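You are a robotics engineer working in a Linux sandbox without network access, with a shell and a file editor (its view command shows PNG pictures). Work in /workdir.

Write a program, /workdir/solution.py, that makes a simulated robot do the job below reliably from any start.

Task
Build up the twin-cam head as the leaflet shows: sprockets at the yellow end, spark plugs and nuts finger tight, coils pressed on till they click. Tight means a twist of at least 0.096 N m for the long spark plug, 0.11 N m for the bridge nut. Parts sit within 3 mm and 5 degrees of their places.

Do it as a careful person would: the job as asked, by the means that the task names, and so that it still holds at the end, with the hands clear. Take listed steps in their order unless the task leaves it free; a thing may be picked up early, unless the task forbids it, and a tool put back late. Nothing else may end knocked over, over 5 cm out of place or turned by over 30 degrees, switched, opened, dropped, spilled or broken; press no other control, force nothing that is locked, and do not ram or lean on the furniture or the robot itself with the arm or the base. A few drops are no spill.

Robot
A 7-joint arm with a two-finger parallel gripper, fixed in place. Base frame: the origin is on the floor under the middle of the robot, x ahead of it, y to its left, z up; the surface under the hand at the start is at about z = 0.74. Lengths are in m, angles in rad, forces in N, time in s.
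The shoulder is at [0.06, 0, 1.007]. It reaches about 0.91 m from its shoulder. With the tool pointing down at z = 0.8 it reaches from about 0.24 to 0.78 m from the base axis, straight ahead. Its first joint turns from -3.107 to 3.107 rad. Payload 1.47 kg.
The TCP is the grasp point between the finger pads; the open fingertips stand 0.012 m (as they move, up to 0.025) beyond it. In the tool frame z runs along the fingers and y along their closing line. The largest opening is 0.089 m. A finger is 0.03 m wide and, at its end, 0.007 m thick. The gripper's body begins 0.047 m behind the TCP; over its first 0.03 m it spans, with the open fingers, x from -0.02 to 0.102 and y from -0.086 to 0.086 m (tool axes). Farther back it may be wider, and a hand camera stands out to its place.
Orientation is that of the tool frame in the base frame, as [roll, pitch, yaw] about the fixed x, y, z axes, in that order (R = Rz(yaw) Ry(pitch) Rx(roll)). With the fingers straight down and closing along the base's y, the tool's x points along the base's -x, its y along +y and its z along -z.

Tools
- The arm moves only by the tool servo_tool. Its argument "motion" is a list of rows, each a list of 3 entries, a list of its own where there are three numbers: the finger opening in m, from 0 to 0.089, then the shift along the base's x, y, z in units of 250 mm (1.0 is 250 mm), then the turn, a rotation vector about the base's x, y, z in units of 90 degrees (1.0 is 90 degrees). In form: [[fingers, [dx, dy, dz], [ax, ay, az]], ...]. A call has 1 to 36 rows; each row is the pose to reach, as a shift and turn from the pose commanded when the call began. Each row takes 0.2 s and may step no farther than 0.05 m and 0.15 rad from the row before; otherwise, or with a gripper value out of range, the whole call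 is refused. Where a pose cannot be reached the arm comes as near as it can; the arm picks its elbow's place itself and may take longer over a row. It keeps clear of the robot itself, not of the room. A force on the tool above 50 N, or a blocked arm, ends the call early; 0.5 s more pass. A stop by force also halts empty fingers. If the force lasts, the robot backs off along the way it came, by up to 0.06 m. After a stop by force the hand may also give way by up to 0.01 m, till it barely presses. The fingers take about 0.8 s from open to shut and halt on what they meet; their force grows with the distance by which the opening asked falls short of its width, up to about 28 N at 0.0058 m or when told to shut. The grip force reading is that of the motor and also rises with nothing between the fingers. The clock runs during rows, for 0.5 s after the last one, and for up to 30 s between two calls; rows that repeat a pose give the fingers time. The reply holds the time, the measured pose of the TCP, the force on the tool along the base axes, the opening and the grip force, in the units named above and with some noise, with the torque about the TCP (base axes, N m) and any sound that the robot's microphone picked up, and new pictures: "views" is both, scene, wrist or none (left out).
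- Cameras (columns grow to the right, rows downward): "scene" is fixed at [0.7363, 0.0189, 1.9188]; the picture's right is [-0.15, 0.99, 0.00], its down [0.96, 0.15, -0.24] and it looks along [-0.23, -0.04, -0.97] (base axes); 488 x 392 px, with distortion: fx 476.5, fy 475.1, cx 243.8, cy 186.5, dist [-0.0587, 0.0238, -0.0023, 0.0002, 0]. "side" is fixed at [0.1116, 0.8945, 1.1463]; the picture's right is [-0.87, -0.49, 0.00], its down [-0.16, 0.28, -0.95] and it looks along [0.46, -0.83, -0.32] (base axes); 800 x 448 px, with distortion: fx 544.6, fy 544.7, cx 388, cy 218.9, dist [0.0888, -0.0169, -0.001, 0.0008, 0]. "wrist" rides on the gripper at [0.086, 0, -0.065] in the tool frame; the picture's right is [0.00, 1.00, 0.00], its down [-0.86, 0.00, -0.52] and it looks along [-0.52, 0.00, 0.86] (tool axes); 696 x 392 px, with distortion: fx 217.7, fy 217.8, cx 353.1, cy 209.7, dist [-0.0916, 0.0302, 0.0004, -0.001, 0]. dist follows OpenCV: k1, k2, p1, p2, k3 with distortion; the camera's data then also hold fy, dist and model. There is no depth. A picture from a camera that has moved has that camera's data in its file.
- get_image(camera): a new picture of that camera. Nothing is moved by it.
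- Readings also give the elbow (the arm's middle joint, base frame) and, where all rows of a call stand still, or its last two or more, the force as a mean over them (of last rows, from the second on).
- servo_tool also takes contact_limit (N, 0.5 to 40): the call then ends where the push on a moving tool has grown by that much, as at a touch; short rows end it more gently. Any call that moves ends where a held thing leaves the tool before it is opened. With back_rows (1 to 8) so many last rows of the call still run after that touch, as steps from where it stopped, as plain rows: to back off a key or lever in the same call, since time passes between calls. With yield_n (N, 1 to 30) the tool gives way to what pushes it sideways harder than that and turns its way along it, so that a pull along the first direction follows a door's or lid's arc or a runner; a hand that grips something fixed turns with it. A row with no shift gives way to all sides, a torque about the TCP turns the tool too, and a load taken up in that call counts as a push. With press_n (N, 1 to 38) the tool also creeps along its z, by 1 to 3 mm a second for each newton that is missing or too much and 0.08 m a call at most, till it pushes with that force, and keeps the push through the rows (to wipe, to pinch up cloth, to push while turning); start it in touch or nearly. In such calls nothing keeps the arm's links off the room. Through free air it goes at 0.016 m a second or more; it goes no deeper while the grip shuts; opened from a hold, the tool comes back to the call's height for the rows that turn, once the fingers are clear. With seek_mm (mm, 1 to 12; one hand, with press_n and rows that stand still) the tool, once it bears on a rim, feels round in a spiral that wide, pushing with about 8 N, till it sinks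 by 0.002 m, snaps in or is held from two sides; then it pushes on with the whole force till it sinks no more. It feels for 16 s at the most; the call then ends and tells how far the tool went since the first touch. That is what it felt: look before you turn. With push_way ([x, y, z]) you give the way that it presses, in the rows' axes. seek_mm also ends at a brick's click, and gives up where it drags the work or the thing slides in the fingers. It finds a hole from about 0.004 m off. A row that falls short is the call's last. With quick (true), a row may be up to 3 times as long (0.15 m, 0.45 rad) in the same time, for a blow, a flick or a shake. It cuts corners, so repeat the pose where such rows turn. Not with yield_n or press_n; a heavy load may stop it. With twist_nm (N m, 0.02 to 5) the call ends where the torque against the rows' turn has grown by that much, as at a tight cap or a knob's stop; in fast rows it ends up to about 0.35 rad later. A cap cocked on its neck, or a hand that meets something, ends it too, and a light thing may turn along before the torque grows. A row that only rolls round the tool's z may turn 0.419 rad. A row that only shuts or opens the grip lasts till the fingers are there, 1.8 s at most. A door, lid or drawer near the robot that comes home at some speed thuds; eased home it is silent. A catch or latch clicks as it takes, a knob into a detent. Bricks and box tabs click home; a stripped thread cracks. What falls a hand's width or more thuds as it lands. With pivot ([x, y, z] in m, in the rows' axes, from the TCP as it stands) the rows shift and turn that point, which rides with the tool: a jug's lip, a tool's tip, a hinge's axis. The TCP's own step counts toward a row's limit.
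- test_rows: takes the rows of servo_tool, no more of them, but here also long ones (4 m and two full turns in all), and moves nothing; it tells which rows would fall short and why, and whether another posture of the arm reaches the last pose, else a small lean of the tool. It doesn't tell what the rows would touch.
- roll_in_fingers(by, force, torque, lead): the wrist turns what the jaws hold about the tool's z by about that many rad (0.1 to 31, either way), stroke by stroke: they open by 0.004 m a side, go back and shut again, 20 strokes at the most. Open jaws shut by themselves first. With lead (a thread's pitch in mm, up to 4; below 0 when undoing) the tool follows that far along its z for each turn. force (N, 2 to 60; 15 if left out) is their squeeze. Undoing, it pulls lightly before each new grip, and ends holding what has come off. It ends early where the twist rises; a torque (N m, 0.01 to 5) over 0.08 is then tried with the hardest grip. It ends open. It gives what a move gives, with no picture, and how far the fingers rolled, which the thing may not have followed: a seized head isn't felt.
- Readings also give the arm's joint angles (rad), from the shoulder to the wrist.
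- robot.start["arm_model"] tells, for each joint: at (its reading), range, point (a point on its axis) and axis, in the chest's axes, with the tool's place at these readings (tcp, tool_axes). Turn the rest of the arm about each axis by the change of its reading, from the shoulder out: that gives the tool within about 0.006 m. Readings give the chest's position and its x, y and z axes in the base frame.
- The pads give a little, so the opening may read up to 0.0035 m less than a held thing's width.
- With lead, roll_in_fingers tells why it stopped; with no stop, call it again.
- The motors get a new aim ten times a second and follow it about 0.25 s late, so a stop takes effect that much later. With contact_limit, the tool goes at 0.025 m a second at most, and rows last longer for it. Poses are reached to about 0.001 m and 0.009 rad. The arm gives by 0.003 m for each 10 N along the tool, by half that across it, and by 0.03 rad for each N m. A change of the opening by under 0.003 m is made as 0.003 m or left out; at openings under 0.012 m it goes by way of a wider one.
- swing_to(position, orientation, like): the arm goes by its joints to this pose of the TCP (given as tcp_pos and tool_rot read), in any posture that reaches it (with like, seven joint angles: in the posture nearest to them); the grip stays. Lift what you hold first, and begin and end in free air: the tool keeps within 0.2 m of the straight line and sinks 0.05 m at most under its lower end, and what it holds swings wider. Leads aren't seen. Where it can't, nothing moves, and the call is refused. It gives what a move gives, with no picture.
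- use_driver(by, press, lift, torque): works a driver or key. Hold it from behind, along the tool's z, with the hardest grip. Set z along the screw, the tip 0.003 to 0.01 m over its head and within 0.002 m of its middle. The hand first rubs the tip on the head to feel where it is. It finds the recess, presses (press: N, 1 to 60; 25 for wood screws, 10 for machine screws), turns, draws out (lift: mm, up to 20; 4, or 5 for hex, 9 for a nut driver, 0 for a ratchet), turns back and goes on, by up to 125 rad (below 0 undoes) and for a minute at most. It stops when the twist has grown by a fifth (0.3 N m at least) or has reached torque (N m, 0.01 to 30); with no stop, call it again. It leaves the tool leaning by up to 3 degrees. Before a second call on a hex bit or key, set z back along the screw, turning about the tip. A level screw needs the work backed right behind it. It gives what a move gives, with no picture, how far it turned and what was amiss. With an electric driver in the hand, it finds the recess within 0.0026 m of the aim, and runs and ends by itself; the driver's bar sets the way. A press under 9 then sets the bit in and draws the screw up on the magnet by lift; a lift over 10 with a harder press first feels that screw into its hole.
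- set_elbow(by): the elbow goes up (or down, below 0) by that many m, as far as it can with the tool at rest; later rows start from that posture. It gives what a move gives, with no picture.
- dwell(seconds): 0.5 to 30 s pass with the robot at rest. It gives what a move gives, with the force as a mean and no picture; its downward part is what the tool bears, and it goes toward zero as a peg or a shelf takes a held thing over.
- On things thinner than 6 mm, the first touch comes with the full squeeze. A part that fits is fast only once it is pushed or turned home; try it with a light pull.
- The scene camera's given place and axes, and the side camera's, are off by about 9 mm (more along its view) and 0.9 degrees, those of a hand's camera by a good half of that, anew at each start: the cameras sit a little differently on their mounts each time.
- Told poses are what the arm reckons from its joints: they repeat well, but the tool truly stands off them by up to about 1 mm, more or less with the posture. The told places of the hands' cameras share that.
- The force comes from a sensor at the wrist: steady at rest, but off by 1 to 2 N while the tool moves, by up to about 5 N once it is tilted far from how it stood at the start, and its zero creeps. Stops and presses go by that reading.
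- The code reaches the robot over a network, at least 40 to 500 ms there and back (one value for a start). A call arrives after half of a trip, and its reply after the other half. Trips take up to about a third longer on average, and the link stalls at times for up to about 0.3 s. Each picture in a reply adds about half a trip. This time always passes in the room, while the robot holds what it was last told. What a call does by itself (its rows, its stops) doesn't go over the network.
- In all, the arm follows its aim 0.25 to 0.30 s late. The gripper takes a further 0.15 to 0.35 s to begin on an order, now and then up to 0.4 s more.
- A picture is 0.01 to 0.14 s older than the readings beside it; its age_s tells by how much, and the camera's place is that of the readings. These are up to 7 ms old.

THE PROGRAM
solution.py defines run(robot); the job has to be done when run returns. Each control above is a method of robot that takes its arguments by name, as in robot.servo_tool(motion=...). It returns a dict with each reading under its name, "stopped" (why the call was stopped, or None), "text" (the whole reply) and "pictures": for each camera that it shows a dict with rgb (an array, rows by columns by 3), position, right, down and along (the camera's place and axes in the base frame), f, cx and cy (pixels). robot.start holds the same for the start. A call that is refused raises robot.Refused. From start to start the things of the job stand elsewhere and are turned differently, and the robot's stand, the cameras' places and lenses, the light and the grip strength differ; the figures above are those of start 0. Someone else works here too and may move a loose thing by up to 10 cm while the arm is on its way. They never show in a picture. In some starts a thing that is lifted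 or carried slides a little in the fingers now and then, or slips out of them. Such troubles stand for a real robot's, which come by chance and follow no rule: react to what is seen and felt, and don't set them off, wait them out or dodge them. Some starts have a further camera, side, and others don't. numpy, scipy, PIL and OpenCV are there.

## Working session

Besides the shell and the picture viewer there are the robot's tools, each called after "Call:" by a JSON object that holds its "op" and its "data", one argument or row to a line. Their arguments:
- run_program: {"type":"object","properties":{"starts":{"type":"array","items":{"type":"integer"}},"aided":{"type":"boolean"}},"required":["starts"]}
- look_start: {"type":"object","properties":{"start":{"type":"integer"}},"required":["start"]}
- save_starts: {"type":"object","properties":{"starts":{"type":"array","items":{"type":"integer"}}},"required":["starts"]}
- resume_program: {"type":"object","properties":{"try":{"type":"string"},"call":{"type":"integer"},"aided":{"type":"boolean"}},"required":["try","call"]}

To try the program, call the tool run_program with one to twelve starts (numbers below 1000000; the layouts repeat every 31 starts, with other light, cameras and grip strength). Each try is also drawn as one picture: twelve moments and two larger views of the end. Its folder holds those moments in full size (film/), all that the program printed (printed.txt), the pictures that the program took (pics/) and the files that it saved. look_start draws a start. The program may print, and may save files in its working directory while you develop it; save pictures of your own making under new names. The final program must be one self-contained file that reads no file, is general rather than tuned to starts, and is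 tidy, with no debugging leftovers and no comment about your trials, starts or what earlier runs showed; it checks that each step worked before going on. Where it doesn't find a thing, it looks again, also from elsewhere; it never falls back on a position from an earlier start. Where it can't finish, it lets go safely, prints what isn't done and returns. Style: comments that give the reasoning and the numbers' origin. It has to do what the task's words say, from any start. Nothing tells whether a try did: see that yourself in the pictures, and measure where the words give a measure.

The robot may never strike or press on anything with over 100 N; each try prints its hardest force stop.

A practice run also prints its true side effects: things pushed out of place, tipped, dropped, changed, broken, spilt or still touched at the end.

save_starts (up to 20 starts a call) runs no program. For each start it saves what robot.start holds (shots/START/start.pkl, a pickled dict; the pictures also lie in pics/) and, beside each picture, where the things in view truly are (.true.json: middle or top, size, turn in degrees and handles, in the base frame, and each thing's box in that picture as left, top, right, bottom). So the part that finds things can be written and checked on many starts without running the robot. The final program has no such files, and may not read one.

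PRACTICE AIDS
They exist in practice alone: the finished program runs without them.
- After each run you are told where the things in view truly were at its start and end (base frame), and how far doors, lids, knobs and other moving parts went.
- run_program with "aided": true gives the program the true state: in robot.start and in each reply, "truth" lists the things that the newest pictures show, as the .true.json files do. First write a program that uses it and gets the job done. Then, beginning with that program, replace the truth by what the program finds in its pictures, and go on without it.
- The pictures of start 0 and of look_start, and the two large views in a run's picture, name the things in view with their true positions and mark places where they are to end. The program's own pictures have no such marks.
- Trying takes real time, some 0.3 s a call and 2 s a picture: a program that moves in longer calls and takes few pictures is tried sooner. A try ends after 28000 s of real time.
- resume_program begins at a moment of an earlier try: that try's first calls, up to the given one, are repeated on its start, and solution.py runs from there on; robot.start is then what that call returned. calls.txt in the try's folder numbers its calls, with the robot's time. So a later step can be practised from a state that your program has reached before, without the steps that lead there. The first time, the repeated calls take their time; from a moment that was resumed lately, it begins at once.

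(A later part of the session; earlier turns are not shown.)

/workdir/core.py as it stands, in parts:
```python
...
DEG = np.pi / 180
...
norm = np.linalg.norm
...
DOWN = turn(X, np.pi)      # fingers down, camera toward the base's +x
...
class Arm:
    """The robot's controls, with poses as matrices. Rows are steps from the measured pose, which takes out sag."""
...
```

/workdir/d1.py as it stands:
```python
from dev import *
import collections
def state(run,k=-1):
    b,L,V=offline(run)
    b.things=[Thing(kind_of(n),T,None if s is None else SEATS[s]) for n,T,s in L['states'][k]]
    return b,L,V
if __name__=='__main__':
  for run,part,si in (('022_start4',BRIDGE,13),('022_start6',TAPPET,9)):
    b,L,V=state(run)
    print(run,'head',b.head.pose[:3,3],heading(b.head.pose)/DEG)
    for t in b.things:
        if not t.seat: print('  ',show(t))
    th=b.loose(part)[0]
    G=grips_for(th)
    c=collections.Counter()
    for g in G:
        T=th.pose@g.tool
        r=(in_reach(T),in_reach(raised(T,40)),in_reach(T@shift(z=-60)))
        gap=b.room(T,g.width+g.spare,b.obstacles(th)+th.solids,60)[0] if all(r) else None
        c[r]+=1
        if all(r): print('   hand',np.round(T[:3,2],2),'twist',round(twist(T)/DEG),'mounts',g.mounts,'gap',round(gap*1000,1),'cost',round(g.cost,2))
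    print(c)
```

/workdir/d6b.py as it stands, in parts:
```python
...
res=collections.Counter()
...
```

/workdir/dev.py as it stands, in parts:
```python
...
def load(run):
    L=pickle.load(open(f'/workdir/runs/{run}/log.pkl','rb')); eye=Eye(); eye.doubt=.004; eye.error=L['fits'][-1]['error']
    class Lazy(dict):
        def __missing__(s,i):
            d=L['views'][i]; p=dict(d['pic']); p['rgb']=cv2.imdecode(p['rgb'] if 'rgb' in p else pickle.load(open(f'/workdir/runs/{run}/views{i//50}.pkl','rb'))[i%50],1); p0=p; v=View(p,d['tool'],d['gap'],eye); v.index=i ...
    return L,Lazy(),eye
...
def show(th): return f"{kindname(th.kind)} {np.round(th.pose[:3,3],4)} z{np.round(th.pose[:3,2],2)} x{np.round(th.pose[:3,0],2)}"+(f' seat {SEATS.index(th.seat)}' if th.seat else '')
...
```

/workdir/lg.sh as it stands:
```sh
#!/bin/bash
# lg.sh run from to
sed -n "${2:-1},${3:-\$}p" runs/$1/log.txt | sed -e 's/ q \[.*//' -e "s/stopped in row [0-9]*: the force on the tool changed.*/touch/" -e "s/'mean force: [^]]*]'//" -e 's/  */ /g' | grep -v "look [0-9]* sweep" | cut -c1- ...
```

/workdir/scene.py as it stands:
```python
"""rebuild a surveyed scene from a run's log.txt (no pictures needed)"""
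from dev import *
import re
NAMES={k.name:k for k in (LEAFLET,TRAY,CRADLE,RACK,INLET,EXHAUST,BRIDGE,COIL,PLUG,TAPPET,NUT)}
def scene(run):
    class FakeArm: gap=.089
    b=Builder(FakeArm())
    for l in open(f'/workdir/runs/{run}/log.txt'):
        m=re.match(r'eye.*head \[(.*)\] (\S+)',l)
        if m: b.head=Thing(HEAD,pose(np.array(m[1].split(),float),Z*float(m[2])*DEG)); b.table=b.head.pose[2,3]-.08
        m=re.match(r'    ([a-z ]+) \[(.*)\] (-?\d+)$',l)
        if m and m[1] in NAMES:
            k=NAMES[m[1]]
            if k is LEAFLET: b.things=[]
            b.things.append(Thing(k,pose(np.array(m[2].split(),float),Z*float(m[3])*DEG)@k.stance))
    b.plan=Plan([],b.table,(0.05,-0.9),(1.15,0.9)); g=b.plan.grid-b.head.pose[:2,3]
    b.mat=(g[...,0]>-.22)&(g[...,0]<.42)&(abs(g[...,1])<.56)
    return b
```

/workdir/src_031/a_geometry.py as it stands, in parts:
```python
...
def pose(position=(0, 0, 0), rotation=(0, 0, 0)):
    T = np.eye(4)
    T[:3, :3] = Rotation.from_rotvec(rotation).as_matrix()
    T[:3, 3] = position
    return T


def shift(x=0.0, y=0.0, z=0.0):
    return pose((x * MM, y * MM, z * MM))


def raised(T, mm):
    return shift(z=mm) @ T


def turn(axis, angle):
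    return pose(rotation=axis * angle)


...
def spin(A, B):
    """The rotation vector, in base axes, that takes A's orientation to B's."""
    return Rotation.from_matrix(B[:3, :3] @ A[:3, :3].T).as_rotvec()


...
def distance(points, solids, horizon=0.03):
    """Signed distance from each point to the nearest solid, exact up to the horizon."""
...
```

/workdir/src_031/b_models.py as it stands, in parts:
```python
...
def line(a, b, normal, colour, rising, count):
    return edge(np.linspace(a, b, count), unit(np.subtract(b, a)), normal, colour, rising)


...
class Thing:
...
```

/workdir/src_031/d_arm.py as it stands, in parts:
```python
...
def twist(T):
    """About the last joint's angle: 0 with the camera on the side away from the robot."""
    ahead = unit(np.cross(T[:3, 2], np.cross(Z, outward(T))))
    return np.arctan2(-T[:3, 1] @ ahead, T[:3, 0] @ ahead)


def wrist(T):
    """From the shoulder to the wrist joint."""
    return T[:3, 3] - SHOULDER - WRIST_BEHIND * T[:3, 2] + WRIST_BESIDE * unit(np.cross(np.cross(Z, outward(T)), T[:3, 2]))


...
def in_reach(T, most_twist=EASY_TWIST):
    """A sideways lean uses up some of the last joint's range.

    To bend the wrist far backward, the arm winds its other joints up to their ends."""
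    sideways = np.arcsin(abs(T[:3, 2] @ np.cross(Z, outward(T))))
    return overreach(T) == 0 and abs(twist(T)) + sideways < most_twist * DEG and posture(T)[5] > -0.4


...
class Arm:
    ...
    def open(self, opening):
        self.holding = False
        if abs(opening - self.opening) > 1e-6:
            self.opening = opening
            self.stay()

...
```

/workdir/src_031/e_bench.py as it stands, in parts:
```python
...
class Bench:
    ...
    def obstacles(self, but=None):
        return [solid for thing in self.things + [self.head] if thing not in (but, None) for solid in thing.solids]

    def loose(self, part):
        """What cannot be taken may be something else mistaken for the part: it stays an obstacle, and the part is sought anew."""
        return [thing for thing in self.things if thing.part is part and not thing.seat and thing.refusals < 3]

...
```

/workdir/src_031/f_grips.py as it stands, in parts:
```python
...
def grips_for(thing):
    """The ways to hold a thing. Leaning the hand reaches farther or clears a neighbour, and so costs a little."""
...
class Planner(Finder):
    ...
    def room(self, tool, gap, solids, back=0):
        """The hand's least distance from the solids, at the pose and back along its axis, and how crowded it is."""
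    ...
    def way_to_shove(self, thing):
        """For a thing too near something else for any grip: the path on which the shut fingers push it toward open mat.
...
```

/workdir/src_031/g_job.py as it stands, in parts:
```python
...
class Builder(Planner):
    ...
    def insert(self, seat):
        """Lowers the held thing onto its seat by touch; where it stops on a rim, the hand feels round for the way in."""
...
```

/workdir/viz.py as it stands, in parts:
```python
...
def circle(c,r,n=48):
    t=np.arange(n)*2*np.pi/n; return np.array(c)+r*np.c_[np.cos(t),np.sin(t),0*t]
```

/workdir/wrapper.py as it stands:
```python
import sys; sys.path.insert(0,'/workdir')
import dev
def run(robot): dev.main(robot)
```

View /workdir/pv.png

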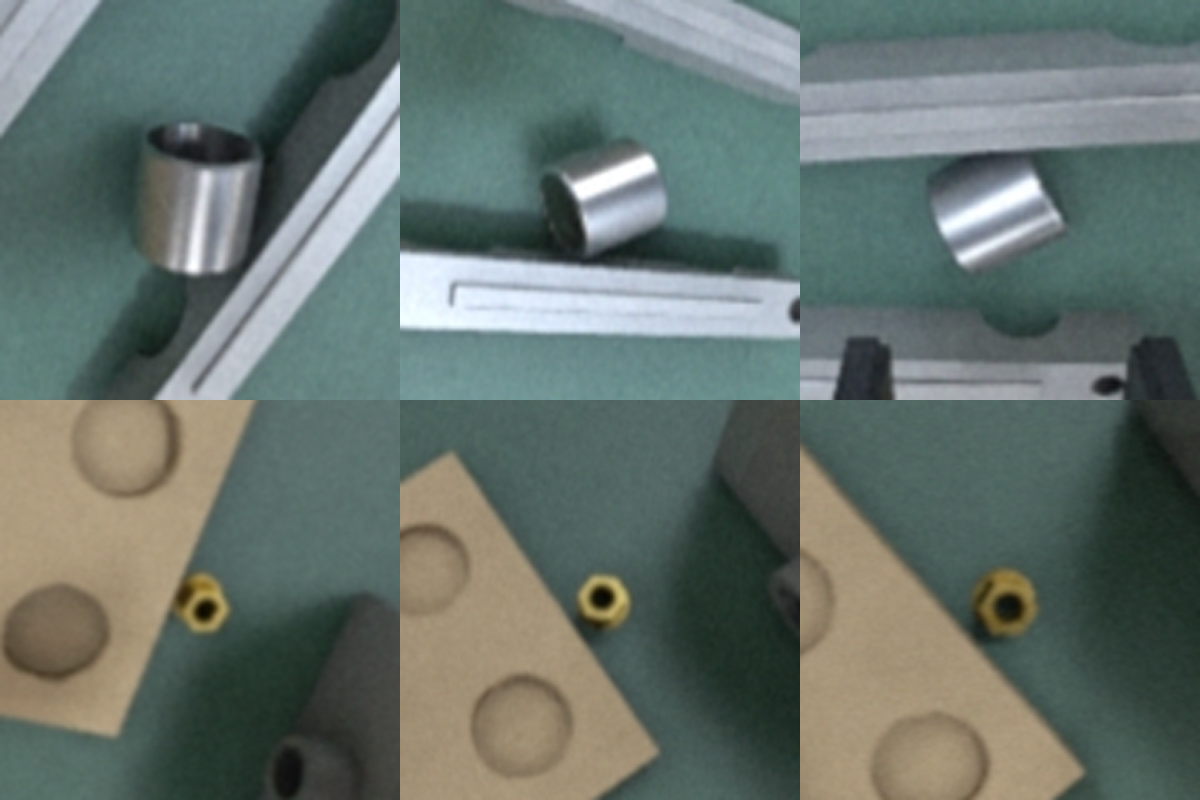

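```bash
cd /workdir && sed -n '/^class Thing/,/^def /p' core.py | head -70; sed -n '/^NUT = /,/^[A-Z]* = /p' core.py | head -20; sed -n '/^TRAY = /,/^[A-Z]* = /p' core.py | head; grep -n -A22 "^def fallen\|^FALLEN" core.py | head -60; grep -n "^ROUND" core.py; sed -n '/^def hand_points/,/^$/p' core.py
n=$(grep -n "search nut" runs/033_start73/log.txt | head -1 | cut -d: -f1); ./lg.sh 033_start73 $((n)) $((n+20)) | grep  "fit "
```

```text
class Thing:
    kind: Kind
    pose: np.ndarray
    seat: Seat = None           # once it is on the head
    share: float = 0.0          # of its edges that matched when it was last examined
    rolled: float = 0.0         # rad that it has been screwed down
    refusals: int = 0           # how often no way was found to take it
    is_squared: bool = False    # a coil that has been turned true on its plug
    has_clicked: bool = False
    tried: list = field(default_factory=list)       # tool poses that it has been gripped at

    @property
    def part(self):
        return self.kind.part

    @property
    def solids(self):
        return placed(self.pose, self.kind.solids)

    @property
    def axis(self):
        return self.pose[:3, 0 if self.part in (INLET, EXHAUST, BRIDGE) else 2]

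    @property
    def stands(self):
        return abs(self.axis[2]) > 0.75

    @property
    def level(self):
        """Its frame, turned so that z points about up and, where it lies, x along it."""
        if self.part is BRIDGE:
            return max((self.pose @ R for R in FACES + [ON_ITS_SIDE, inv(ON_ITS_SIDE)]), key=lambda T: T[2, 2])
        if self.stands:
            return self.pose @ turn(X, np.pi * (self.axis[2] < 0))
        T, side = self.pose.copy(), unit(np.cross(Z, self.axis))
        T[:3, :3] = np.c_[self.axis, side, np.cross(self.axis, side)]
        return T


# ---------------------------------------------------------------- pictures

def ramp(value, low, high):
NUT = Kind(
    "nut", rest=6, turns=0, count=4, least=0.3, solids=[post(9, (-6, -5)), post(7.2, (-5, 6))],
    pattern=[("brass", 6, 1.2, [disc(7)]), ("brass", 6, -2.0, [disc(19, 13)])],
    edges=np.vstack([ring((0, 0, 6), 4, "yellow", 1), ring((0, 0, -5.2), 9, "yellow", -1)]))

PLUG = Kind(
TRAY = Kind("tray", [box((-121, 121), (-61, 61), (0, 16))], turns=180,
            pattern=[("wood", 14, 1, [patch((-118, 118), (-58, 58))]), ("wood", 14, -0.8, [border((-120, 120), (-60, 60))])])
CRADLE = Kind("cradle", [box((-105, 105), (-85, 85), (0, 10))] + [box((s * 83, s * 102), (-72, 72), (0, 43)) for s in (-1, 1)],
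387:def fallen(part, stances, yaws, edges):
388-    """After a fall a thing may lie any way up and on any background, so all its edges count."""
389-    return replace(part, edges=np.vstack(edges), loose=(6, 6, 6, 10 * (part is not COIL), 10, 10),
390-                   stances=tuple(turn(Z, yaw * DEG) @ stance for stance in stances
391-                                 for yaw in (yaws if abs(stance[2, 2]) < 0.5 or part.turns else (0,))))
392-
393-
394-FACES = [turn(X, k * np.pi / 2) for k in range(4)]
395:FALLEN = {kind.part: kind for kind in [
396-    fallen(TAPPET, [pose(), ON_ITS_SIDE], range(0, 180, 30),
397-           [ring((0, 0, 13 * s), 13.9, "grey", 0, 32, s) for s in (-1, 1)] + [ring((0, 0, 13 * s), 11.9, "light", 1) for s in (-1, 1)]
398-           + [limbs((0, 0, -11), (0, 0, 11), 14, "grey", 0, 10)]),
399-    fallen(NUT, [pose(), UPSIDE_DOWN, ON_ITS_SIDE], range(0, 360, 30),
400-           [ring((0, 0, 6 * s), 4, "yellow", 1, 16) for s in (-1, 1)] + [limbs((0, 0, -3), (0, 0, 5), 6.9, "yellow", -1, 6),
401-            ring((0, 0, -5.5), 8.8, "yellow", -1, flare=-1), ring((0, 0, 6), 6.9, "yellow", -1, 16, 1)]),
402-    fallen(PLUG, [ON_ITS_SIDE], (0, 180),
403-           [limbs((0, 0, 0), (0, 0, 30), 5.5, "grey", 0, 12), limbs((0, 0, -39), (0, 0, -26), 7, "light", 1, 8),
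404-            limbs((0, 0, -23), (0, 0, -18), 9.4, "grey", 0, 3), limbs((0, 0, 35), (0, 0, 40), 3, "grey", 0, 3),
405-            hoop((0, 0, -41), -Z, 6.5, X, "light", 1, ROUND), hoop((0, 0, -24), Z, 7.5, X, "light", 1, ROUND)]),
406-    fallen(BRIDGE, FACES[:3], (0, 180),
407-           [ring((x, 0, z), 4.5, "light", 1) for x in both(68.5) for z in both(11)]
408-           + [line((-76, y, 11), (76, y, 11), (0, y, 11), "grey", 0, 20) for y in both(9)]
409-           + [line((a, y, -11), (b, y, -11), (0, y, -11), "grey", 0, (b - a) // 6) for y in both(9) for a, b in ((-78, -59), (-31, 31), (59, 78))]
410-           + [line((x, -6, -11), (x, 6, -11), X, "grey", 0, 4) for x in both(33, 57, 80)]
411-           + [line((x, -6, 11), (x, 6, 11), X, "grey", 0, 4) for x in both(80)]
412-           + [line((x, y, -8), (x, y, 8), X, "grey", 0, 4) for x in both(80) for y in both(9)]
413-           + [line((-48, y, 14), (48, y, 14), Y, "light", 0, 12) for y in both(3)]),
414-    fallen(COIL, [COIL.stance], (0, 180), [COIL.edges])]
415-    + [fallen(cam, [turn(X, roll * DEG) for roll in range(0, 360, 45)], (0, 180),
416-              [limbs((a, 0, 0), (b, 0, 0), 9.2, "light", 1, (b - a) // 5) for a, b in NECKS]
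417-              + [limbs((x - 5, y, 0), (x + 5, y, 0), radius, "grey", 0, 5) for x, y, radius in LOBE_CIRCLES]
364:ROUND = range(0, 360, 15)
def hand_points(gap_mm):
    """Points on what the camera sees of the hand, and on the rest of it, in the tool frame."""
    tip, inner = tip_length(gap_mm * MM), gap_mm / 2
    fingers, links = [], []
    for s in (-1, 1):
        fingers += [box((-15, 15), (s * inner, s * (inner + 8)), (tip - 4, tip)),
                    box((-15, 15), (s * inner, s * (inner + 11.5)), (tip - 42, tip - 5))]
        links += [box((-15, 15), (s * (inner + 2), s * (inner + 24)), (tip - 56, tip - 38)),
                  box((-15, 15), (s * (inner + 5), s * (inner + 48)), (tip - 75, tip - 52))]
    palm = [box((-26, 37), (-52, 52), (-78, -47))]
    body = [box((-38, 38), (-52, 52), (-150, -78)), box((-62, -38), (-18, 18), (-120, -78))]
    camera = [box((68, 110), (-18, 18), (-97, -50)), box((38, 85), (-9, 9), (-128, -75))]
    # No stud fits between points that are 7 mm apart.
    return (np.vstack([skin(fingers, 0.004), skin(links + palm, 0.007)]),
            np.vstack([skin(body + camera, 0.007), skin([post(50, (-300, -150))], 0.014)]))

 fit 415 examine nut [177, 178, 179, 180] [0.5799 0.1666 0.7475] d [ 0.1 -0.2 -16.2] [-2.2 -0.5 7. ] share 0.68
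 fit 416 examine nut [177, 178, 179, 180] [0.581 0.167 0.7452] d [ 1.1 0.2 -7.5] [ 5.1 -11.5 8.2] share 0.74
 fit 417 examine nut [177, 178, 179, 180] [0.5802 0.167 0.7527] d [ 0.4 0.2 -2.4] [ -3.3 -12.4 -5.4] share 0.41
 fit 418 examine nut [177, 178, 179, 180] [0.5798 0.1666 0.7476] d [-0.1 -0.2 -9.1] [ 29.5 -47.5 7. ] share 0.67
 fit 422 examine nut [177, 178, 179, 180] [0.5806 0.1655 0.7494] d [ 0.8 -1.4 -0.2] [ 3.8 4.5 -4.4] share 0.4
 fit 423 examine nut [177, 178, 179, 180] [0.5776 0.1663 0.7451] d [-2.2 -0.6 -9.6] [ -2.6 -30.6 -0.9] share 0.67
 fit 424 examine nut [177, 178, 179, 180] [0.5775 0.1651 0.7457] d [ -2.4 -1.7 -12.9] [ 16.3 -20.3 -0. ] share 0.68
 fit 425 examine nut [177, 178, 179, 180] [0.5798 0.1662 0.7475] d [ -0.1 -0.7 -12. ] [13.5 -7.7 -6.1] share 0.4
 fit 429 examine nut [177, 178, 179, 180] [0.5798 0.1666 0.7472] d [-0. -0.7 -0.4] [-1.5 -0.1 2.7] share 0.69
 fit 430 flattened nut [177, 178, 179, 180] [0.5815 0.167 0.7474] d [ 0.5 -0.1 -0.2] [0. 0. 0.] share 0.52
```

```bash
cd /workdir && cat > d26.py <<'E'
from d1 import *
b,L,V=state('033_start73')
print([show(t) for t in b.things if not t.seat])
for t in b.loose(NUT): b.things.remove(t)
for i in (415,416,430):
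    th=Thing(FALLEN[NUT],L['fits'][i]['T']); b.things.append(th)
    if i==415: th.pose=pose(np.r_[th.pose[:2,3],b.table+.006])
    print(show(th),'dist',[(t.kind.name,round(distance(th.pose[None,:3,3],t.solids).min()*1000,1)) for t in b.things+[b.head] if t is not th and distance(th.pose[None,:3,3],t.solids).min()<.11])
    G=grips_for(th); res=[]
    for g in G:
        T=th.pose@g.tool
        if all(in_reach(U,173) for U in (T,raised(T,40),T@shift(z=-60))): res.append((b.room(T,g.width+g.spare,b.obstacles(th)+th.solids,60)[0],np.round(T[:3,2],2),round(twist(T)/DEG),g.cost))
    for r in sorted(res,key=lambda r:-r[0])[:6]: print('  ',r)
    print(' shove',b.way_to_shove(th) is not None)
    b.things.remove(th)
E
python3 d26.py; cat d6b.py
```

```text
['LEAFLET [ 0.7445 -0.018   0.7416] z[0. 0. 1.] x[1.   0.03 0.  ]', 'TRAY [0.59   0.2995 0.7416] z[0. 0. 1.] x[0. 1. 0.]', 'CRADLE [ 0.576  -0.3085  0.7416] z[0. 0. 1.] x[-0.22  0.97  0.  ]', 'RACK [ 0.3755 -0.185   0.7416] z[0. 0. 1.] x[ 0.1  -0.99  0.  ]', 'COIL [ 0.3528 -0.4816  0.756 ] z[0.99 0.09 0.05] x[-0.1   0.98  0.17]', 'COIL [ 0.3072 -0.222   0.7608] z[-0.99  0.09 -0.09] x[-0.09 -1.   -0.  ]', 'NUT [0.3109 0.4754 0.7477] z[0. 0. 1.] x[1. 0. 0.]']
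F_NUT [0.5799 0.1666 0.7476] z[0. 0. 1.] x[1. 0. 0.] dist [('leaflet', np.float64(30.0)), ('tray', np.float64(11.9)), ('cradle', np.float64(30.0)), ('rack', np.float64(30.0)), ('coil', np.float64(30.0)), ('coil', np.float64(30.0)), ('spark plug', np.float64(30.0)), ('spark plug', np.float64(30.0)), ('tappet', np.float64(30.0)), ('tappet', np.float64(30.0)), ('tappet', np.float64(30.0)), ('tappet', np.float64(30.0)), ('tappet', np.float64(30.0)), ('tappet', np.float64(30.0)), ('tappet', np.float64(30.0)), ('tappet', np.float64(30.0)), ('inlet camshaft', np.float64(30.0)), ('exhaust camshaft', np.float64(30.0)), ('bridge', np.float64(30.0)), ('bridge', np.float64(30.0)), ('nut', np.float64(30.0)), ('nut', np.float64(30.0)), ('nut', np.float64(30.0)), ('head', np.float64(30.0))]
   (np.float64(0.004438063968798979), array([ 0.  , -0.22, -0.97]), -72, 4.183333333333334)
   (np.float64(0.003838992333727229), array([ 0.  , -0.37, -0.93]), -71, 4.483333333333333)
   (np.float64(0.0031369043898319135), array([ 0.  , -0.26, -0.97]), -72, 1.0)
   (np.float64(0.00023790755239859462), array([-0.06, -0.22, -0.97]), -57, 4.183333333333334)
   (np.float64(0.00023790755239858075), array([ 0.06, -0.22, -0.97]), -88, 4.183333333333334)
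   (np.float64(0.00017151931687787308), array([-0.  , -0.53, -0.85]), -69, 4.816666666666666)
 shove True
F_NUT [0.581  0.167  0.7452] z[ 0.19  0.1  -0.98] x[0.97 0.13 0.2 ] dist [('leaflet', np.float64(30.0)), ('tray', np.float64(11.5)), ('cradle', np.float64(30.0)), ('rack', np.float64(30.0)), ('coil', np.float64(30.0)), ('coil', np.float64(30.0)), ('spark plug', np.float64(30.0)), ('spark plug', np.float64(30.0)), ('tappet', np.float64(30.0)), ('tappet', np.float64(30.0)), ('tappet', np.float64(30.0)), ('tappet', np.float64(30.0)), ('tappet', np.float64(30.0)), ('tappet', np.float64(30.0)), ('tappet', np.float64(30.0)), ('tappet', np.float64(30.0)), ('inlet camshaft', np.float64(30.0)), ('exhaust camshaft', np.float64(30.0)), ('bridge', np.float64(30.0)), ('bridge', np.float64(30.0)), ('nut', np.float64(30.0)), ('nut', np.float64(30.0)), ('nut', np.float64(30.0)), ('head', np.float64(30.0))]
   (np.float64(-0.006251773597347625), array([ 0.02, -0.04, -1.  ]), -21, 4.183333333333334)
   (np.float64(-0.007178232504439712), array([ 0.02, -0.04, -1.  ]), -20, np.float64(4.295710969192996))
   (np.float64(-0.007615871965284231), array([-0.01,  0.01, -1.  ]), -6, 4.183333333333334)
   (np.float64(-0.0076369082415348385), array([ 0.02, -0.04, -1.  ]), -20, np.float64(4.745613077880726))
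   (np.float64(-0.007689719890243578), array([-0.01, -0.06, -1.  ]), 160, np.float64(4.964685702961344))
   (np.float64(-0.007750299277360588), array([-0.16, -0.05, -0.99]), -6, 4.483333333333333)
 shove False
F_NUT [0.5815 0.167  0.7474] z[-0.  0. -1.] x[ 0.99  0.14 -0.  ] dist [('leaflet', np.float64(30.0)), ('tray', np.float64(11.5)), ('cradle', np.float64(30.0)), ('rack', np.float64(30.0)), ('coil', np.float64(30.0)), ('coil', np.float64(30.0)), ('spark plug', np.float64(30.0)), ('spark plug', np.float64(30.0)), ('tappet', np.float64(30.0)), ('tappet', np.float64(30.0)), ('tappet', np.float64(30.0)), ('tappet', np.float64(30.0)), ('tappet', np.float64(30.0)), ('tappet', np.float64(30.0)), ('tappet', np.float64(30.0)), ('tappet', np.float64(30.0)), ('inlet camshaft', np.float64(30.0)), ('exhaust camshaft', np.float64(30.0)), ('bridge', np.float64(30.0)), ('bridge', np.float64(30.0)), ('nut', np.float64(30.0)), ('nut', np.float64(30.0)), ('nut', np.float64(30.0)), ('head', np.float64(30.0))]
   (np.float64(0.0029346575426509314), array([-0.03, -0.22, -0.97]), -65, 4.183333333333334)
   (np.float64(0.0026662357988064267), array([ 0.03, -0.22, -0.97]), -80, 4.183333333333334)
   (np.float64(0.0012216928086918044), array([-0.05, -0.37, -0.93]), -64, 4.483333333333333)
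   (np.float64(0.0009559533102832252), array([ 0.05, -0.37, -0.93]), -80, 4.483333333333333)
   (np.float64(0.0004825619108439344), array([-0.03, -0.26, -0.97]), -65, 1.0)
   (np.float64(0.0002059835517882469), array([ 0.04, -0.26, -0.97]), -80, 1.0)
 shove True
from scene import *
import random,collections
random.seed(int(sys.argv[1])); t0=time.time()
res=collections.Counter()
parts={'p':(PLUG,0),'t':(TAPPET,2),'b':(BRIDGE,12),'n':(NUT,14),'c':(COIL,18)}
for run in sys.argv[4:]:
    b=scene(run); allthings=list(b.things)
    for part,first in [parts[c] for c in sys.argv[2]]:
        done={s.part for s in SEATS[:first]}; fails=[]
        b.things=[t for t in allthings if t.part not in done and t.part is not part]+[Thing(s.part,b.head.pose@s.pose,s) for s in SEATS[:first]]
        n=0
        while n<int(sys.argv[3]):
            st=FALLEN[part].stances
            T=pose(b.head.pose[:3,3]+(random.uniform(-.2,.13),random.uniform(-.3,.3),0),Z*random.random()*6.28)@(random.choice(st) if random.random()<.5 else st[0])
            T=raised(T,(b.table-apply(T,part.hull)[:,2].min())/MM)
            if not 0<distance(apply(T,part.hull),b.head.solids).min()<.02 or distance(apply(T,part.hull),b.obstacles()).min()<0: continue
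            n+=1; th=Thing(FALLEN[part],T)
            can=lambda:any(b.picks(th,grips_for(th),*([] if not hasattr(core,'FULL_TWIST') else [FULL_TWIST])))
            r=can(); steps=[]
            where=[int(x) for x in np.round(apply(inv(b.head.pose),T[:3,3])*1000)[:2]]
            while not r and len(steps)<3:
                path=b.way_to_shove(th)
                if path is None: break
                step=(path[-1]-path[0])[:3,3]; th.pose=pose(step)@th.pose; steps.append(round(norm(step)*1000)); r=can()
            if not r: fails.append((*where,'S' if th.stands else 'L'))
            res[part.name,'fail' if not r else 'shove' if steps else 'grip']+=1
        print(run[9:],np.round(b.head.pose[:2,3],2),part.name,*fails,flush=True)
print(sorted(res.items()),round(time.time()-t0))
```

```bash
cd /workdir && timeout 560 python3 d6b.py 5 n 10 033_start67 033_start68 033_start69 033_start73; sed -n '/^HEAD = /,/^[A-Z]* = /p' core.py | head -12
```

```text
67 [ 0.52 -0.  ] nut (123, -79, 'S') (-72, 104, 'S') (122, -89, 'L') (128, -57, 'S')
68 [ 0.57 -0.1 ] nut (-34, 108, 'L') (-114, 13, 'L') (126, -74, 'S') (-35, 95, 'L')
69 [0.42 0.05] nut (83, -93, 'L') (-119, 7, 'S') (131, -62, 'S')
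73 [ 0.52 -0.  ] nut (123, 61, 'L') (-114, 8, 'L') (-123, 34, 'S') (114, -50, 'L')
[(('nut', 'fail'), 15), (('nut', 'grip'), 25)] 142
HEAD = Kind(
    "head", rest=DECK, turns=180, loose=(5, 5, 0.4, 0, 0, 3), least=0.5,
    solids=[box((-103, 103), (-83, 83), (-DECK, 0))] + placed(shift(z=-40), [shaft(17, (-124, -100))])
    + [box((s * 83, s * 101), (-80, 80), (0, 27)) for s in (-1, 1)]
    + [box((-101, 101), (s * 73, s * 81), (0, 3)) for s in (-1, 1)]
    + [post(4, (27, 60), *at) for at in STUDS] + [post(14, (0, 4), *at) for at in WELLS],
    pattern=[("grey", DECK, 0.6, [patch((-98, 98), (-76, 76))]),
             ("grey", DECK, -0.3, [border((-103, 103), (-83, 83), 8)]),
             ("light", DECK, 0.8, [disc(20, 16, *at) for at in BORES] + [disc(13, 9, *at) for at in WELLS]),
             ("light", DECK, -0.8, [disc(13.5, 9, *at) for at in BORES] + [disc(6, 0, *at) for at in WELLS] * 4)],
    edges=np.vstack([ring((*at, 0), 14.4, "light", 1) for at in BORES]
                    + [ring((*at, 0), 4.5, "light", 1, 12) for at in DRAINS]
```

```bash
cd /workdir && n=$(grep -n "found F_TAPPET \[0.5053 0.2703" runs/033_start70/log.txt | head -1 | cut -d: -f1); ./lg.sh 033_start70 $((n)) | grep  "search\|found\|TROUBLE\|>> take F_\|put_down" | head -60; grep -n "look .* \(<lambda>\|suspects\) 1[56][0-9][0-9] " runs/033_start70/log.txt | cut -c1-80;  grep  ">> examine .* \(1[6-9]\|2[0-4]\)[0-9][0-9]$" runs/033_start70/log.txt | cut -c11-50 | tr '\n' ';'
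```

```text
 found F_TAPPET [0.5053 0.2703 0.7556] z[ 1. -0.04 -0. ] x[-0. -0.01 -1. ] 0.68
>> take F_TAPPET [0.5053 0.2703 0.7556] z[ 1. -0.04 -0. ] x[-0. -0.01 -1. ] hand[-0. 0. -1.] twist -57 mounts False 2504
>> put_down [0.428 0.409 0.755] z[ 0.89 -0.45 -0. ] 2528
>> put_down [0.686 0.133 0.754] z[0. 0. 1.] 2568
 found F_TAPPET [0.6865 0.1327 0.7533] z[-0. 0. 1.] x[-0.06 -1. 0. ] 0.7
>> take F_TAPPET [0.6865 0.1327 0.7533] z[-0. 0. 1.] x[-0.06 -1. 0. ] hand[ 0. -0. -1.] twist 0 mounts True 2619
 found F_TAPPET [0.4255 0.4028 0.7538] z[ 0.9 -0.44 -0.01] x[-0.2 -0.38 -0.9 ] 0.62
>> take F_TAPPET [0.4255 0.4028 0.7538] z[ 0.9 -0.44 -0.01] x[-0.2 -0.38 -0.9 ] hand[-0.46 0.22 -0.86] twist 70 mounts False 2688
>> put_down [0.401 0.469 0.755] z[-0. 0. 1.] 2709
 found F_TAPPET [0.4006 0.4701 0.753 ] z[-0. -0. 1.] x[-0.03 1. -0. ] 0.72
>> take F_TAPPET [0.4006 0.4701 0.753 ] z[-0. -0. 1.] x[-0.03 1. -0. ] hand[ 0. -0. -1.] twist 7 mounts True 2750
>> put_down [0.408 0.386 0.754] z[0. 0. 1.] 2826
 found F_TAPPET [0.408 0.3869 0.7529] z[-0. 0. 1.] x[ 0.87 -0.5 0. ] 0.75
>> take F_TAPPET [0.408 0.3869 0.7529] z[-0. 0. 1.] x[ 0.87 -0.5 0. ] hand[ 0. -0. -1.] twist 3 mounts True 2857
!! TROUBLE insert it slipped out of the fingers 2883
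>> search tappet F_TAPPET [0.6753 0.1701 0.8416] z[-0. 0. 1.] x[-0.18 -0.98 0. ] 2885
 look 383 search 2895 [0.6389 0.2327 0.8533]
 found F_TAPPET [0.672 0.2058 0.7645] z[ 0.51 -0.81 0.29] x[ 0.27 -0.17 -0.95] 0.73
 found F_TAPPET [0.672 0.2057 0.7647] z[ 0.52 -0.8 0.28] x[ 0.36 -0.09 -0.93] 0.72
>> take F_TAPPET [0.672 0.2057 0.7647] z[ 0.52 -0.8 0.28] x[ 0.36 -0.09 -0.93] hand[-0.13 0.2 -0.97] twist 75 mounts False 2941
>> put_down [0.408 0.386 0.755] z[-0. 0. 1.] 2961
 found F_TAPPET [0.4082 0.387 0.7529] z[-0. -0. 1.] x[ 0.99 -0.13 -0. ] 0.75
>> take F_TAPPET [0.4082 0.387 0.7529] z[-0. -0. 1.] x[ 0.99 -0.13 -0. ] hand[ 0. -0. -1.] twist -5 mounts True 2996
>> put_down [0.396 0.053 0.764] z[-0.01 -0.1 0.99] 3135
 found F_EXHAUST [0.3954 0.0538 0.7626] z[-0.02 -0.11 0.99] x[0.09 0.99 0.11] 0.65
>> take F_EXHAUST [0.3954 0.0538 0.7626] z[-0.02 -0.11 0.99] x[0.09 0.99 0.11] hand[ 0.01 0.11 -0.99] twist -76 mounts True 3185
!! TROUBLE insert it slipped out of the fingers 3918
>> search nut F_NUT [0.5426 0.3629 0.7681] z[-0.01 -0. 1. ] x[1. 0.06 0.01] 3919
 look 457 search 3932 [ 0.6403 -0.0205 0.9325]
!! TROUBLE examine the nut is not where it was expected 3954
 look 461 search 3964 [0.489 0.4141 0.8469]
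 found F_NUT [0.518 0.4446 0.7461] z[ 0. -0. 1.] x[ 1. 0.04 -0. ] 0.77
 found F_NUT [0.5178 0.4445 0.7461] z[0. 0. 1.] x[1. 0.04 0. ] 0.74
>> take F_NUT [0.5178 0.4445 0.7461] z[0. 0. 1.] x[1. 0.04 0. ] hand[ 0. -0. -1.] twist -3 mounts True 4001
>> put_down [ 0.51 -0.26 0.757] z[-0.26 0.96 0.05] 4264
 found F_COIL [ 0.5108 -0.2604 0.7532] z[-0.25 0.97 0.03] x[-0.95 -0.26 0.17] 0.89
>> take F_COIL [ 0.5108 -0.2604 0.7532] z[-0.25 0.97 0.03] x[-0.95 -0.26 0.17] hand[ 0.15 -0.57 -0.81] twist 39 mounts True 4302
>> put_down [ 0.448 -0.431 0.757] z[-0.98 -0.21 0.05] 4510
 found F_COIL [ 0.4482 -0.431 0.7546] z[-0.98 -0.21 0.07] x[ 0.22 -0.96 0.17] 0.88
>> take F_COIL [ 0.4482 -0.431 0.7546] z[-0.98 -0.21 0.07] x[ 0.22 -0.96 0.17] hand[ 0.66 0.14 -0.74] twist -52 mounts True 4547
480:  look 171 <lambda> 1520 [0.4034 0.2175 0.9702] q [ 0.7  -0.55 -0.16  2.75 -
517:  look 182 <lambda> 1605 [0.3923 0.2947 0.9705] q [ 0.65 -0.39  0.08  2.64  
 TAPPET [0.781  0.2615 0.7657] z[0. 0. 1; TAPPET [0.7525 0.267  0.7897] z[0. 0. 1; TAPPET [0.6655 0.482  0.7657] z[0. 0. 1; TAPPET [0.6751 0.4863 0.7657] z[0. 0. 1; TAPPET [0.3741 0.2078 0.7537] z[0. 0. 1; TAPPET [0.5051 0.2663 0.7537] z[0. 0. 1; F_TAPPET [ 0.443  -0.1202  0.7493] z[0.; F_TAPPET [0.3951 0.1962 0.7493] z[0. 0.; F_TAPPET [0.6015 0.0154 0.8312] z[0. 0.; TAPPET [0.7937 0.2672 0.7897] z[0. 0. 1; TAPPET [0.3752 0.2237 0.7777] z[0. 0. 1; TAPPET [0.5257 0.3652 0.7537] z[0. 0. 1; TAPPET [0.7903 0.2551 0.7657] z[0. 0. 1; TAPPET [ 0.7203 -0.3014  0.7657] z[0. 0; TAPPET [ 0.4683 -0.4814  0.7537] z[0. 0; F_TAPPET [0.798  0.2579 0.7755] z[-0.08; TAPPET [0.6861 0.4826 0.7657] z[0. 0. 1; TAPPET [0.9261 0.1891 0.7777] z[0. 0. 1; TAPPET [0.7826 0.1791 0.7897] z[0. 0. 1; TAPPET [0.675  0.4843 0.7657] z[0. 0. 1; TAPPET [0.7905 0.2563 0.7657] z[0.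 0. 1; TAPPET [0.374  0.2078 0.7537] z[0. 0. 1; F_TAPPET [ 0.4452 -0.1207  0.7493] z[0.; F_TAPPET [0.3952 0.196  0.7493] z[0. 0.; F_TAPPET [0.6331 0.0893 0.8585] z[0. 0.; TAPPET [0.794  0.2679 0.7897] z[0. 0. 1; TAPPET [0.3755 0.2239 0.7777] z[0. 0. 1; TAPPET [0.4935 0.2229 0.7657] z[0. 0. 1; F_TAPPET [0.5054 0.2701 0.7546] z[ 1.  ;
```

```bash
cd /workdir && n=$(grep -n ">> examine TAPPET \[0.5051 0.2663" runs/033_start70/log.txt | head -1 | cut -d: -f1); ./lg.sh 033_start70 $((n-1)) $((n+12)); python3 - <<'E'
from dev import *
L,V,eye=load('033_start70')
for i,f in enumerate(L['fits']):
    if f['who']=='examine' and 1730<L['views'][f['views'][-1]]['time']<1785: print(i,f['views'],f['T0'][:3,3],np.round(f['T0'][:3,2],1),f['T'][:3,3],np.round(f['T'][:3,2],1),round(f['share'],2))
E
```

```text
 look 213 search 1765 [0.4703 0.2449 0.8537]
>> examine TAPPET [0.5051 0.2663 0.7537] z[0. 0. 1.] x[1. 0. 0.] 1765
 look 214 examine 1768 [0.4861 0.2313 0.8432]
 look 215 examine 1772 [0.4842 0.1979 0.8384]
 look 216 examine 1778 [0.49 0.2208 0.845 ]
 fit 340 examine tappet [213, 214, 215, 216] [0.5026 0.2711 0.7547] d [-1. 3.8 1. ] [3.7 9.2 0.1] share 0.44
!! TROUBLE examine the tappet is not where it was expected 1778
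 look 217 look_over 1788 [0.4845 0. 0.96 ]
 fit 342 look_over head [217] [ 0.5704 -0.0002 0.8206] d [ 0.3 -0.2 -0.1] [0. 0. 0.] share 0.85
 look 218 search 1792 [ 0.4044 -0.1074 0.8496]
>> examine F_TAPPET [ 0.443 -0.1202 0.7493] z[0. 0. 1.] x[-0.96 0.29 0. ] 1792
 look 219 examine 1797 [ 0.4608 -0.1472 0.8477]
 look 220 examine 1801 [ 0.3964 -0.1121 0.8415]
 look 221 examine 1806 [ 0.4066 -0.1496 0.8422]
318 [205, 206, 207, 208] [0.6751 0.4863 0.7794] [0. 0. 1.] [0.6789 0.4909 0.7755] [-0.2 -0.2  1. ] 0.35
319 [205, 206, 207, 208] [0.6751 0.4863 0.7802] [1. 0. 0.] [0.6775 0.4898 0.7801] [ 0.9 -0.2  0.4] 0.21
320 [205, 206, 207, 208] [0.6751 0.4863 0.7802] [0.9 0.5 0. ] [0.6779 0.4909 0.7691] [0.9 0.4 0.3] 0.2
321 [205, 206, 207, 208] [0.6751 0.4863 0.7802] [0.5 0.9 0. ] [0.6794 0.4896 0.7765] [0.2 1.  0.2] 0.21
322 [205, 206, 207, 208] [0.6751 0.4863 0.7802] [0. 1. 0.] [0.6805 0.49   0.7749] [0.1 1.  0.1] 0.25
323 [205, 206, 207, 208] [0.6751 0.4863 0.7802] [-0.5  0.9  0. ] [0.6762 0.4872 0.7796] [-0.8  0.6 -0.2] 0.21
324 [205, 206, 207, 208] [0.6751 0.4863 0.7802] [-0.9  0.5  0. ] [0.6771 0.4878 0.787 ] [-1.   0.3 -0.1] 0.21
325 [209, 210, 211, 212] [0.3751 0.2068 0.7758] [0. 0. 1.] [0.3752 0.2085 0.7728] [ 0.  -0.2  1. ] 0.22
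326 [209, 210, 211, 212] [0.3751 0.2068 0.7766] [1. 0. 0.] [0.3775 0.2074 0.7701] [ 1.  -0.2 -0. ] 0.2
327 [209, 210, 211, 212] [0.3751 0.2068 0.7766] [0.9 0.5 0. ] [0.377  0.208  0.7748] [0.9 0.3 0.2] 0.2
328 [209, 210, 211, 212] [0.3751 0.2068 0.7766] [0.5 0.9 0. ] [0.3777 0.2072 0.7792] [0.3 1.  0. ] 0.22
329 [209, 210, 211, 212] [0.3751 0.2068 0.776 ] [0.  1.  0.2] [0.3798 0.2033 0.7711] [-0.1  1.   0. ] 0.31
330 [209, 210, 211, 212] [0.3751 0.2068 0.7766] [-0.5  0.9  0. ] [0.3781 0.2063 0.7741] [-0.3  0.9 -0.3] 0.21
331 [209, 210, 211, 212] [0.3751 0.2068 0.7766] [-0.9  0.5  0. ] [0.376  0.2043 0.7747] [-0.9  0.4 -0.1] 0.15
332 [209, 210, 211, 212] [0.3746 0.2068 0.7537] [0. 0. 1.] [0.3725 0.2083 0.7478] [ 0.2 -0.3  0.9] 0.32
333 [213, 214, 215, 216] [0.5066 0.2233 0.7788] [0. 0. 1.] [0.5078 0.2201 0.7733] [-0.1  0.2  1. ] 0.22
334 [213, 214, 215, 216] [0.5066 0.2233 0.7778] [1. 0. 0.] [0.5106 0.2254 0.7807] [1. 0. 0.] 0.19
335 [213, 214, 215, 216] [0.5066 0.2233 0.7766] [0.9 0.5 0. ] [0.506  0.2225 0.7788] [0.9 0.4 0.1] 0.21
336 [213, 214, 215, 216] [0.5066 0.2233 0.7772] [ 0.5  0.9 -0.1] [0.5066 0.2226 0.7748] [ 0.3  1.  -0. ] 0.2
337 [213, 214, 215, 216] [0.5066 0.2233 0.7766] [0. 1. 0.] [0.5064 0.223  0.7735] [-0.2  1.   0.1] 0.21
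338 [213, 214, 215, 216] [0.5066 0.2233 0.7766] [-0.5  0.9  0. ] [0.5061 0.2217 0.7772] [-0.5  0.9  0. ] 0.21
339 [213, 214, 215, 216] [0.5066 0.2233 0.7766] [-0.9  0.5  0. ] [0.5048 0.221  0.7716] [-0.8  0.6  0.1] 0.18
340 [213, 214, 215, 216] [0.5036 0.2673 0.7537] [0. 0. 1.] [0.5026 0.2711 0.7547] [ 0.2 -0.1  1. ] 0.44
341 [213, 214, 215, 216] [0.5126 0.2853 0.7897] [0. 0. 1.] [0.5098 0.2855 0.7852] [ 0.2 -0.1  1. ] 0.29
```

```bash
cd /workdir && cat > exp3.py <<'E'
from dev import *
def run(robot):
    arm=Arm(robot); rng=np.random.default_rng(0); out=[]; t0=time.time()
    while len(out)<500 and time.time()-t0<400:
        r=rng.uniform(.2,.45); a=rng.uniform(-80,80)*DEG; z=rng.uniform(.77,1.1)
        lean=rng.uniform(0,65)*DEG; az=rng.uniform(0,6.28)
        T=pose((.06+r*np.cos(a),r*np.sin(a),z),np.array([np.cos(az),np.sin(az),0])*lean)@turn(Z,rng.uniform(0,6.28))@DOWN
        if T[0,3]<.17 or not in_reach(T) or norm(wrist(T)[:2])>.3: continue
        row=[.089,((T-arm.tool)[:3,3]/.25).tolist(),(spin(arm.tool,T)/(np.pi/2)).tolist()]
        out.append((T,robot.test_rows(motion=[row])['text']))
    pickle.dump(out,open('t.pkl','wb'))
E
cat > solution.py <<'E'
import sys; sys.path.insert(0,'/workdir')
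from exp3 import run
E
```

```text
(no output)
```

Call:
{"op": "run_program", "data": {
  "starts": [69],
  "aided": true
}}

```text
start 69: the program ran to its end; ended at 257 s after 500 calls; force stops 0; side effects: none; picture: runs/034_start69/film.png
truly, at the start (base frame, m): bucket tappet middle [0.592, 0.486, 0.753], turned -49.0 degrees; bucket tappet middle [0.39, 0.488, 0.753], turned 33.0 degrees; bucket tappet middle [0.561, -0.016, 0.753], turned -137.0 degrees; bucket tappet middle [0.685, 0.323, 0.753], turned -106.0 degrees; bucket tappet middle [0.548, 0.081, 0.753], turned 148.0 degrees; bucket tappet middle [0.602, 0.409, 0.753], turned -20.0 degrees; bucket tappet middle [0.311, 0.572, 0.753], turned -104.0 degrees; bucket tappet middle [0.55, 0.175, 0.753], turned 144.0 degrees; inlet camshaft middle [0.447, -0.284, 0.783], turned -80.0 degrees; exhaust camshaft middle [0.608, -0.324, 0.768], turned 129.0 degrees; cam bridge middle [0.272, 0.094, 0.752], turned 163.0 degrees; cam bridge middle [0.294, 0.239, 0.752], turned -98.0 degrees; long spark plug middle [0.297, -0.119, 0.788], turned -93.0 degrees; long spark plug middle [0.294, -0.179, 0.788], turned -92.0 degrees; pencil coil middle [0.238, -0.266, 0.76], turned 14.0 degrees; pencil coil middle [0.325, -0.335, 0.756], turned -39.0 degrees
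truly, at the end (base frame, m): bucket tappet middle [0.592, 0.486, 0.753], turned -49.0 degrees; bucket tappet middle [0.39, 0.488, 0.753], turned 33.0 degrees; bucket tappet middle [0.561, -0.016, 0.753], turned -137.0 degrees; bucket tappet middle [0.685, 0.323, 0.753], turned -106.0 degrees; bucket tappet middle [0.548, 0.081, 0.753], turned 148.0 degrees; bucket tappet middle [0.602, 0.409, 0.753], turned -20.0 degrees; bucket tappet middle [0.311, 0.572, 0.753], turned -104.0 degrees; bucket tappet middle [0.55, 0.175, 0.753], turned 144.0 degrees; inlet camshaft middle [0.447, -0.284, 0.783], turned -80.0 degrees; exhaust camshaft middle [0.608, -0.324, 0.768], turned 129.0 degrees; cam bridge middle [0.272, 0.094, 0.752], turned 163.0 degrees; cam bridge middle [0.294, 0.239, 0.752], turned -98.0 degrees; long spark plug middle [0.297, -0.119, 0.788], turned -93.0 degrees; long spark plug middle [0.294, -0.179, 0.788], turned -92.0 degrees; pencil coil middle [0.238, -0.266, 0.76], turned 14.0 degrees; pencil coil middle [0.325, -0.335, 0.756], turned -39.0 degrees
```

```bash
cd /workdir && cp wrapper.py solution.py && python3 - <<'E'
from dev import *
import collections,re
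D=pickle.load(open('runs/034_start69/t.pkl','rb'))
c=collections.Counter(re.sub(r'[-\d.]+','#',t)[:260] for T,t in D)
for k,v in c.most_common(12): print(v,repr(k))
E
```

```text
291 'every row is in reach'
137 'would fall short: row # (row #: joint #, # at its end (# is at the shoulder); short by # m and # rad; another posture of the arm reaches the last pose)'
54 "would fall short: row # (row #: the arm would meet the robot's body; short by # m and # rad; another posture of the arm reaches the last pose)"
17 'would fall short: row # (row #: joint # at its end (# is at the shoulder); short by # m and # rad; another posture of the arm reaches the last pose)'
1 'would fall short: row # (row #: joint #, #, # at its end (# is at the shoulder); short by # m and # rad; another posture of the arm reaches the last pose)'
```

```bash
cd /workdir && python3 - <<'E'
from dev import *
D=pickle.load(open('runs/034_start69/t.pkl','rb'))
im=np.full((640,400,3),255,np.uint8)
for T,t in D:
    w=wrist(T); c=(0,160,0) if 'every' in t else (0,0,255) if 'body' in t else (255,120,0)
    cv2.circle(im,(int(80+w[0]*1000),int(320-w[1]*1000)),int(2+abs(w[2])*15),c,1)
cv2.line(im,(80,0),(80,640),0); cv2.line(im,(0,320),(400,320),0); cv2.imwrite('pv.png',im)
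E
grep -h REFUSED runs/0[23]*/log.txt | cut -c1-130 | sort | uniq -c | sort -rn | head -20; grep -h "meet the robot" runs/0[23]*/log.txt | cut -c1-60 | awk '{print $2,$4,$5,$6}' | head -30
```

```text
     20   REFUSED it found no way there; nothing moved [ 0.213 -0.325  1.031] [-1.76 -0.64  0.    2.68  0.    0.52  0.5 ]
      2   REFUSED it found no way there; nothing moved [ 0.481 -0.116  1.031] [-0.61 -0.12  0.    2.07  0.    1.14  0.09]
      1   REFUSED it found no way there; nothing moved [ 0.338 -0.203  1.031] [ 0.05 -0.62  0.    2.64  0.    0.63  0.88]
move [0.4132, -0.1383, 0.9761]
move [0.4131, -0.1382, 0.9771]
move [0.3367, -0.2017, 1.0276]
move [0.3732, -0.0504, 0.8627]
move [0.1879, -0.2701, 0.8978]
move [0.1885, -0.271, 0.8927]
move [0.1874, -0.271, 0.8961]
move [0.188, -0.2703, 0.897]
move [0.1877, -0.2701, 0.8974]
move [0.1875, -0.2709, 0.8977]
move [0.1875, -0.2711, 0.8978]
move [0.1879, -0.2698, 0.8979]
move [0.1884, -0.2706, 0.8976]
move [0.1877, -0.2703, 0.8965]
move [0.1885, -0.2705, 0.8976]
move [0.1873, -0.2705, 0.898]
move [0.1873, -0.2703, 0.896]
move [0.1874, -0.2707, 0.8953]
move [0.1876, -0.2704, 0.8958]
move [0.1879, -0.2709, 0.8961]
move [0.1875, -0.2705, 0.8965]
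move [0.1874, -0.2702, 0.8959]
move [0.1877, -0.2711, 0.8969]
move [0.1877, -0.27, 0.8973]
move [0.4141, -0.1384, 0.9764]
move [0.4147, -0.1394, 0.9817]
```

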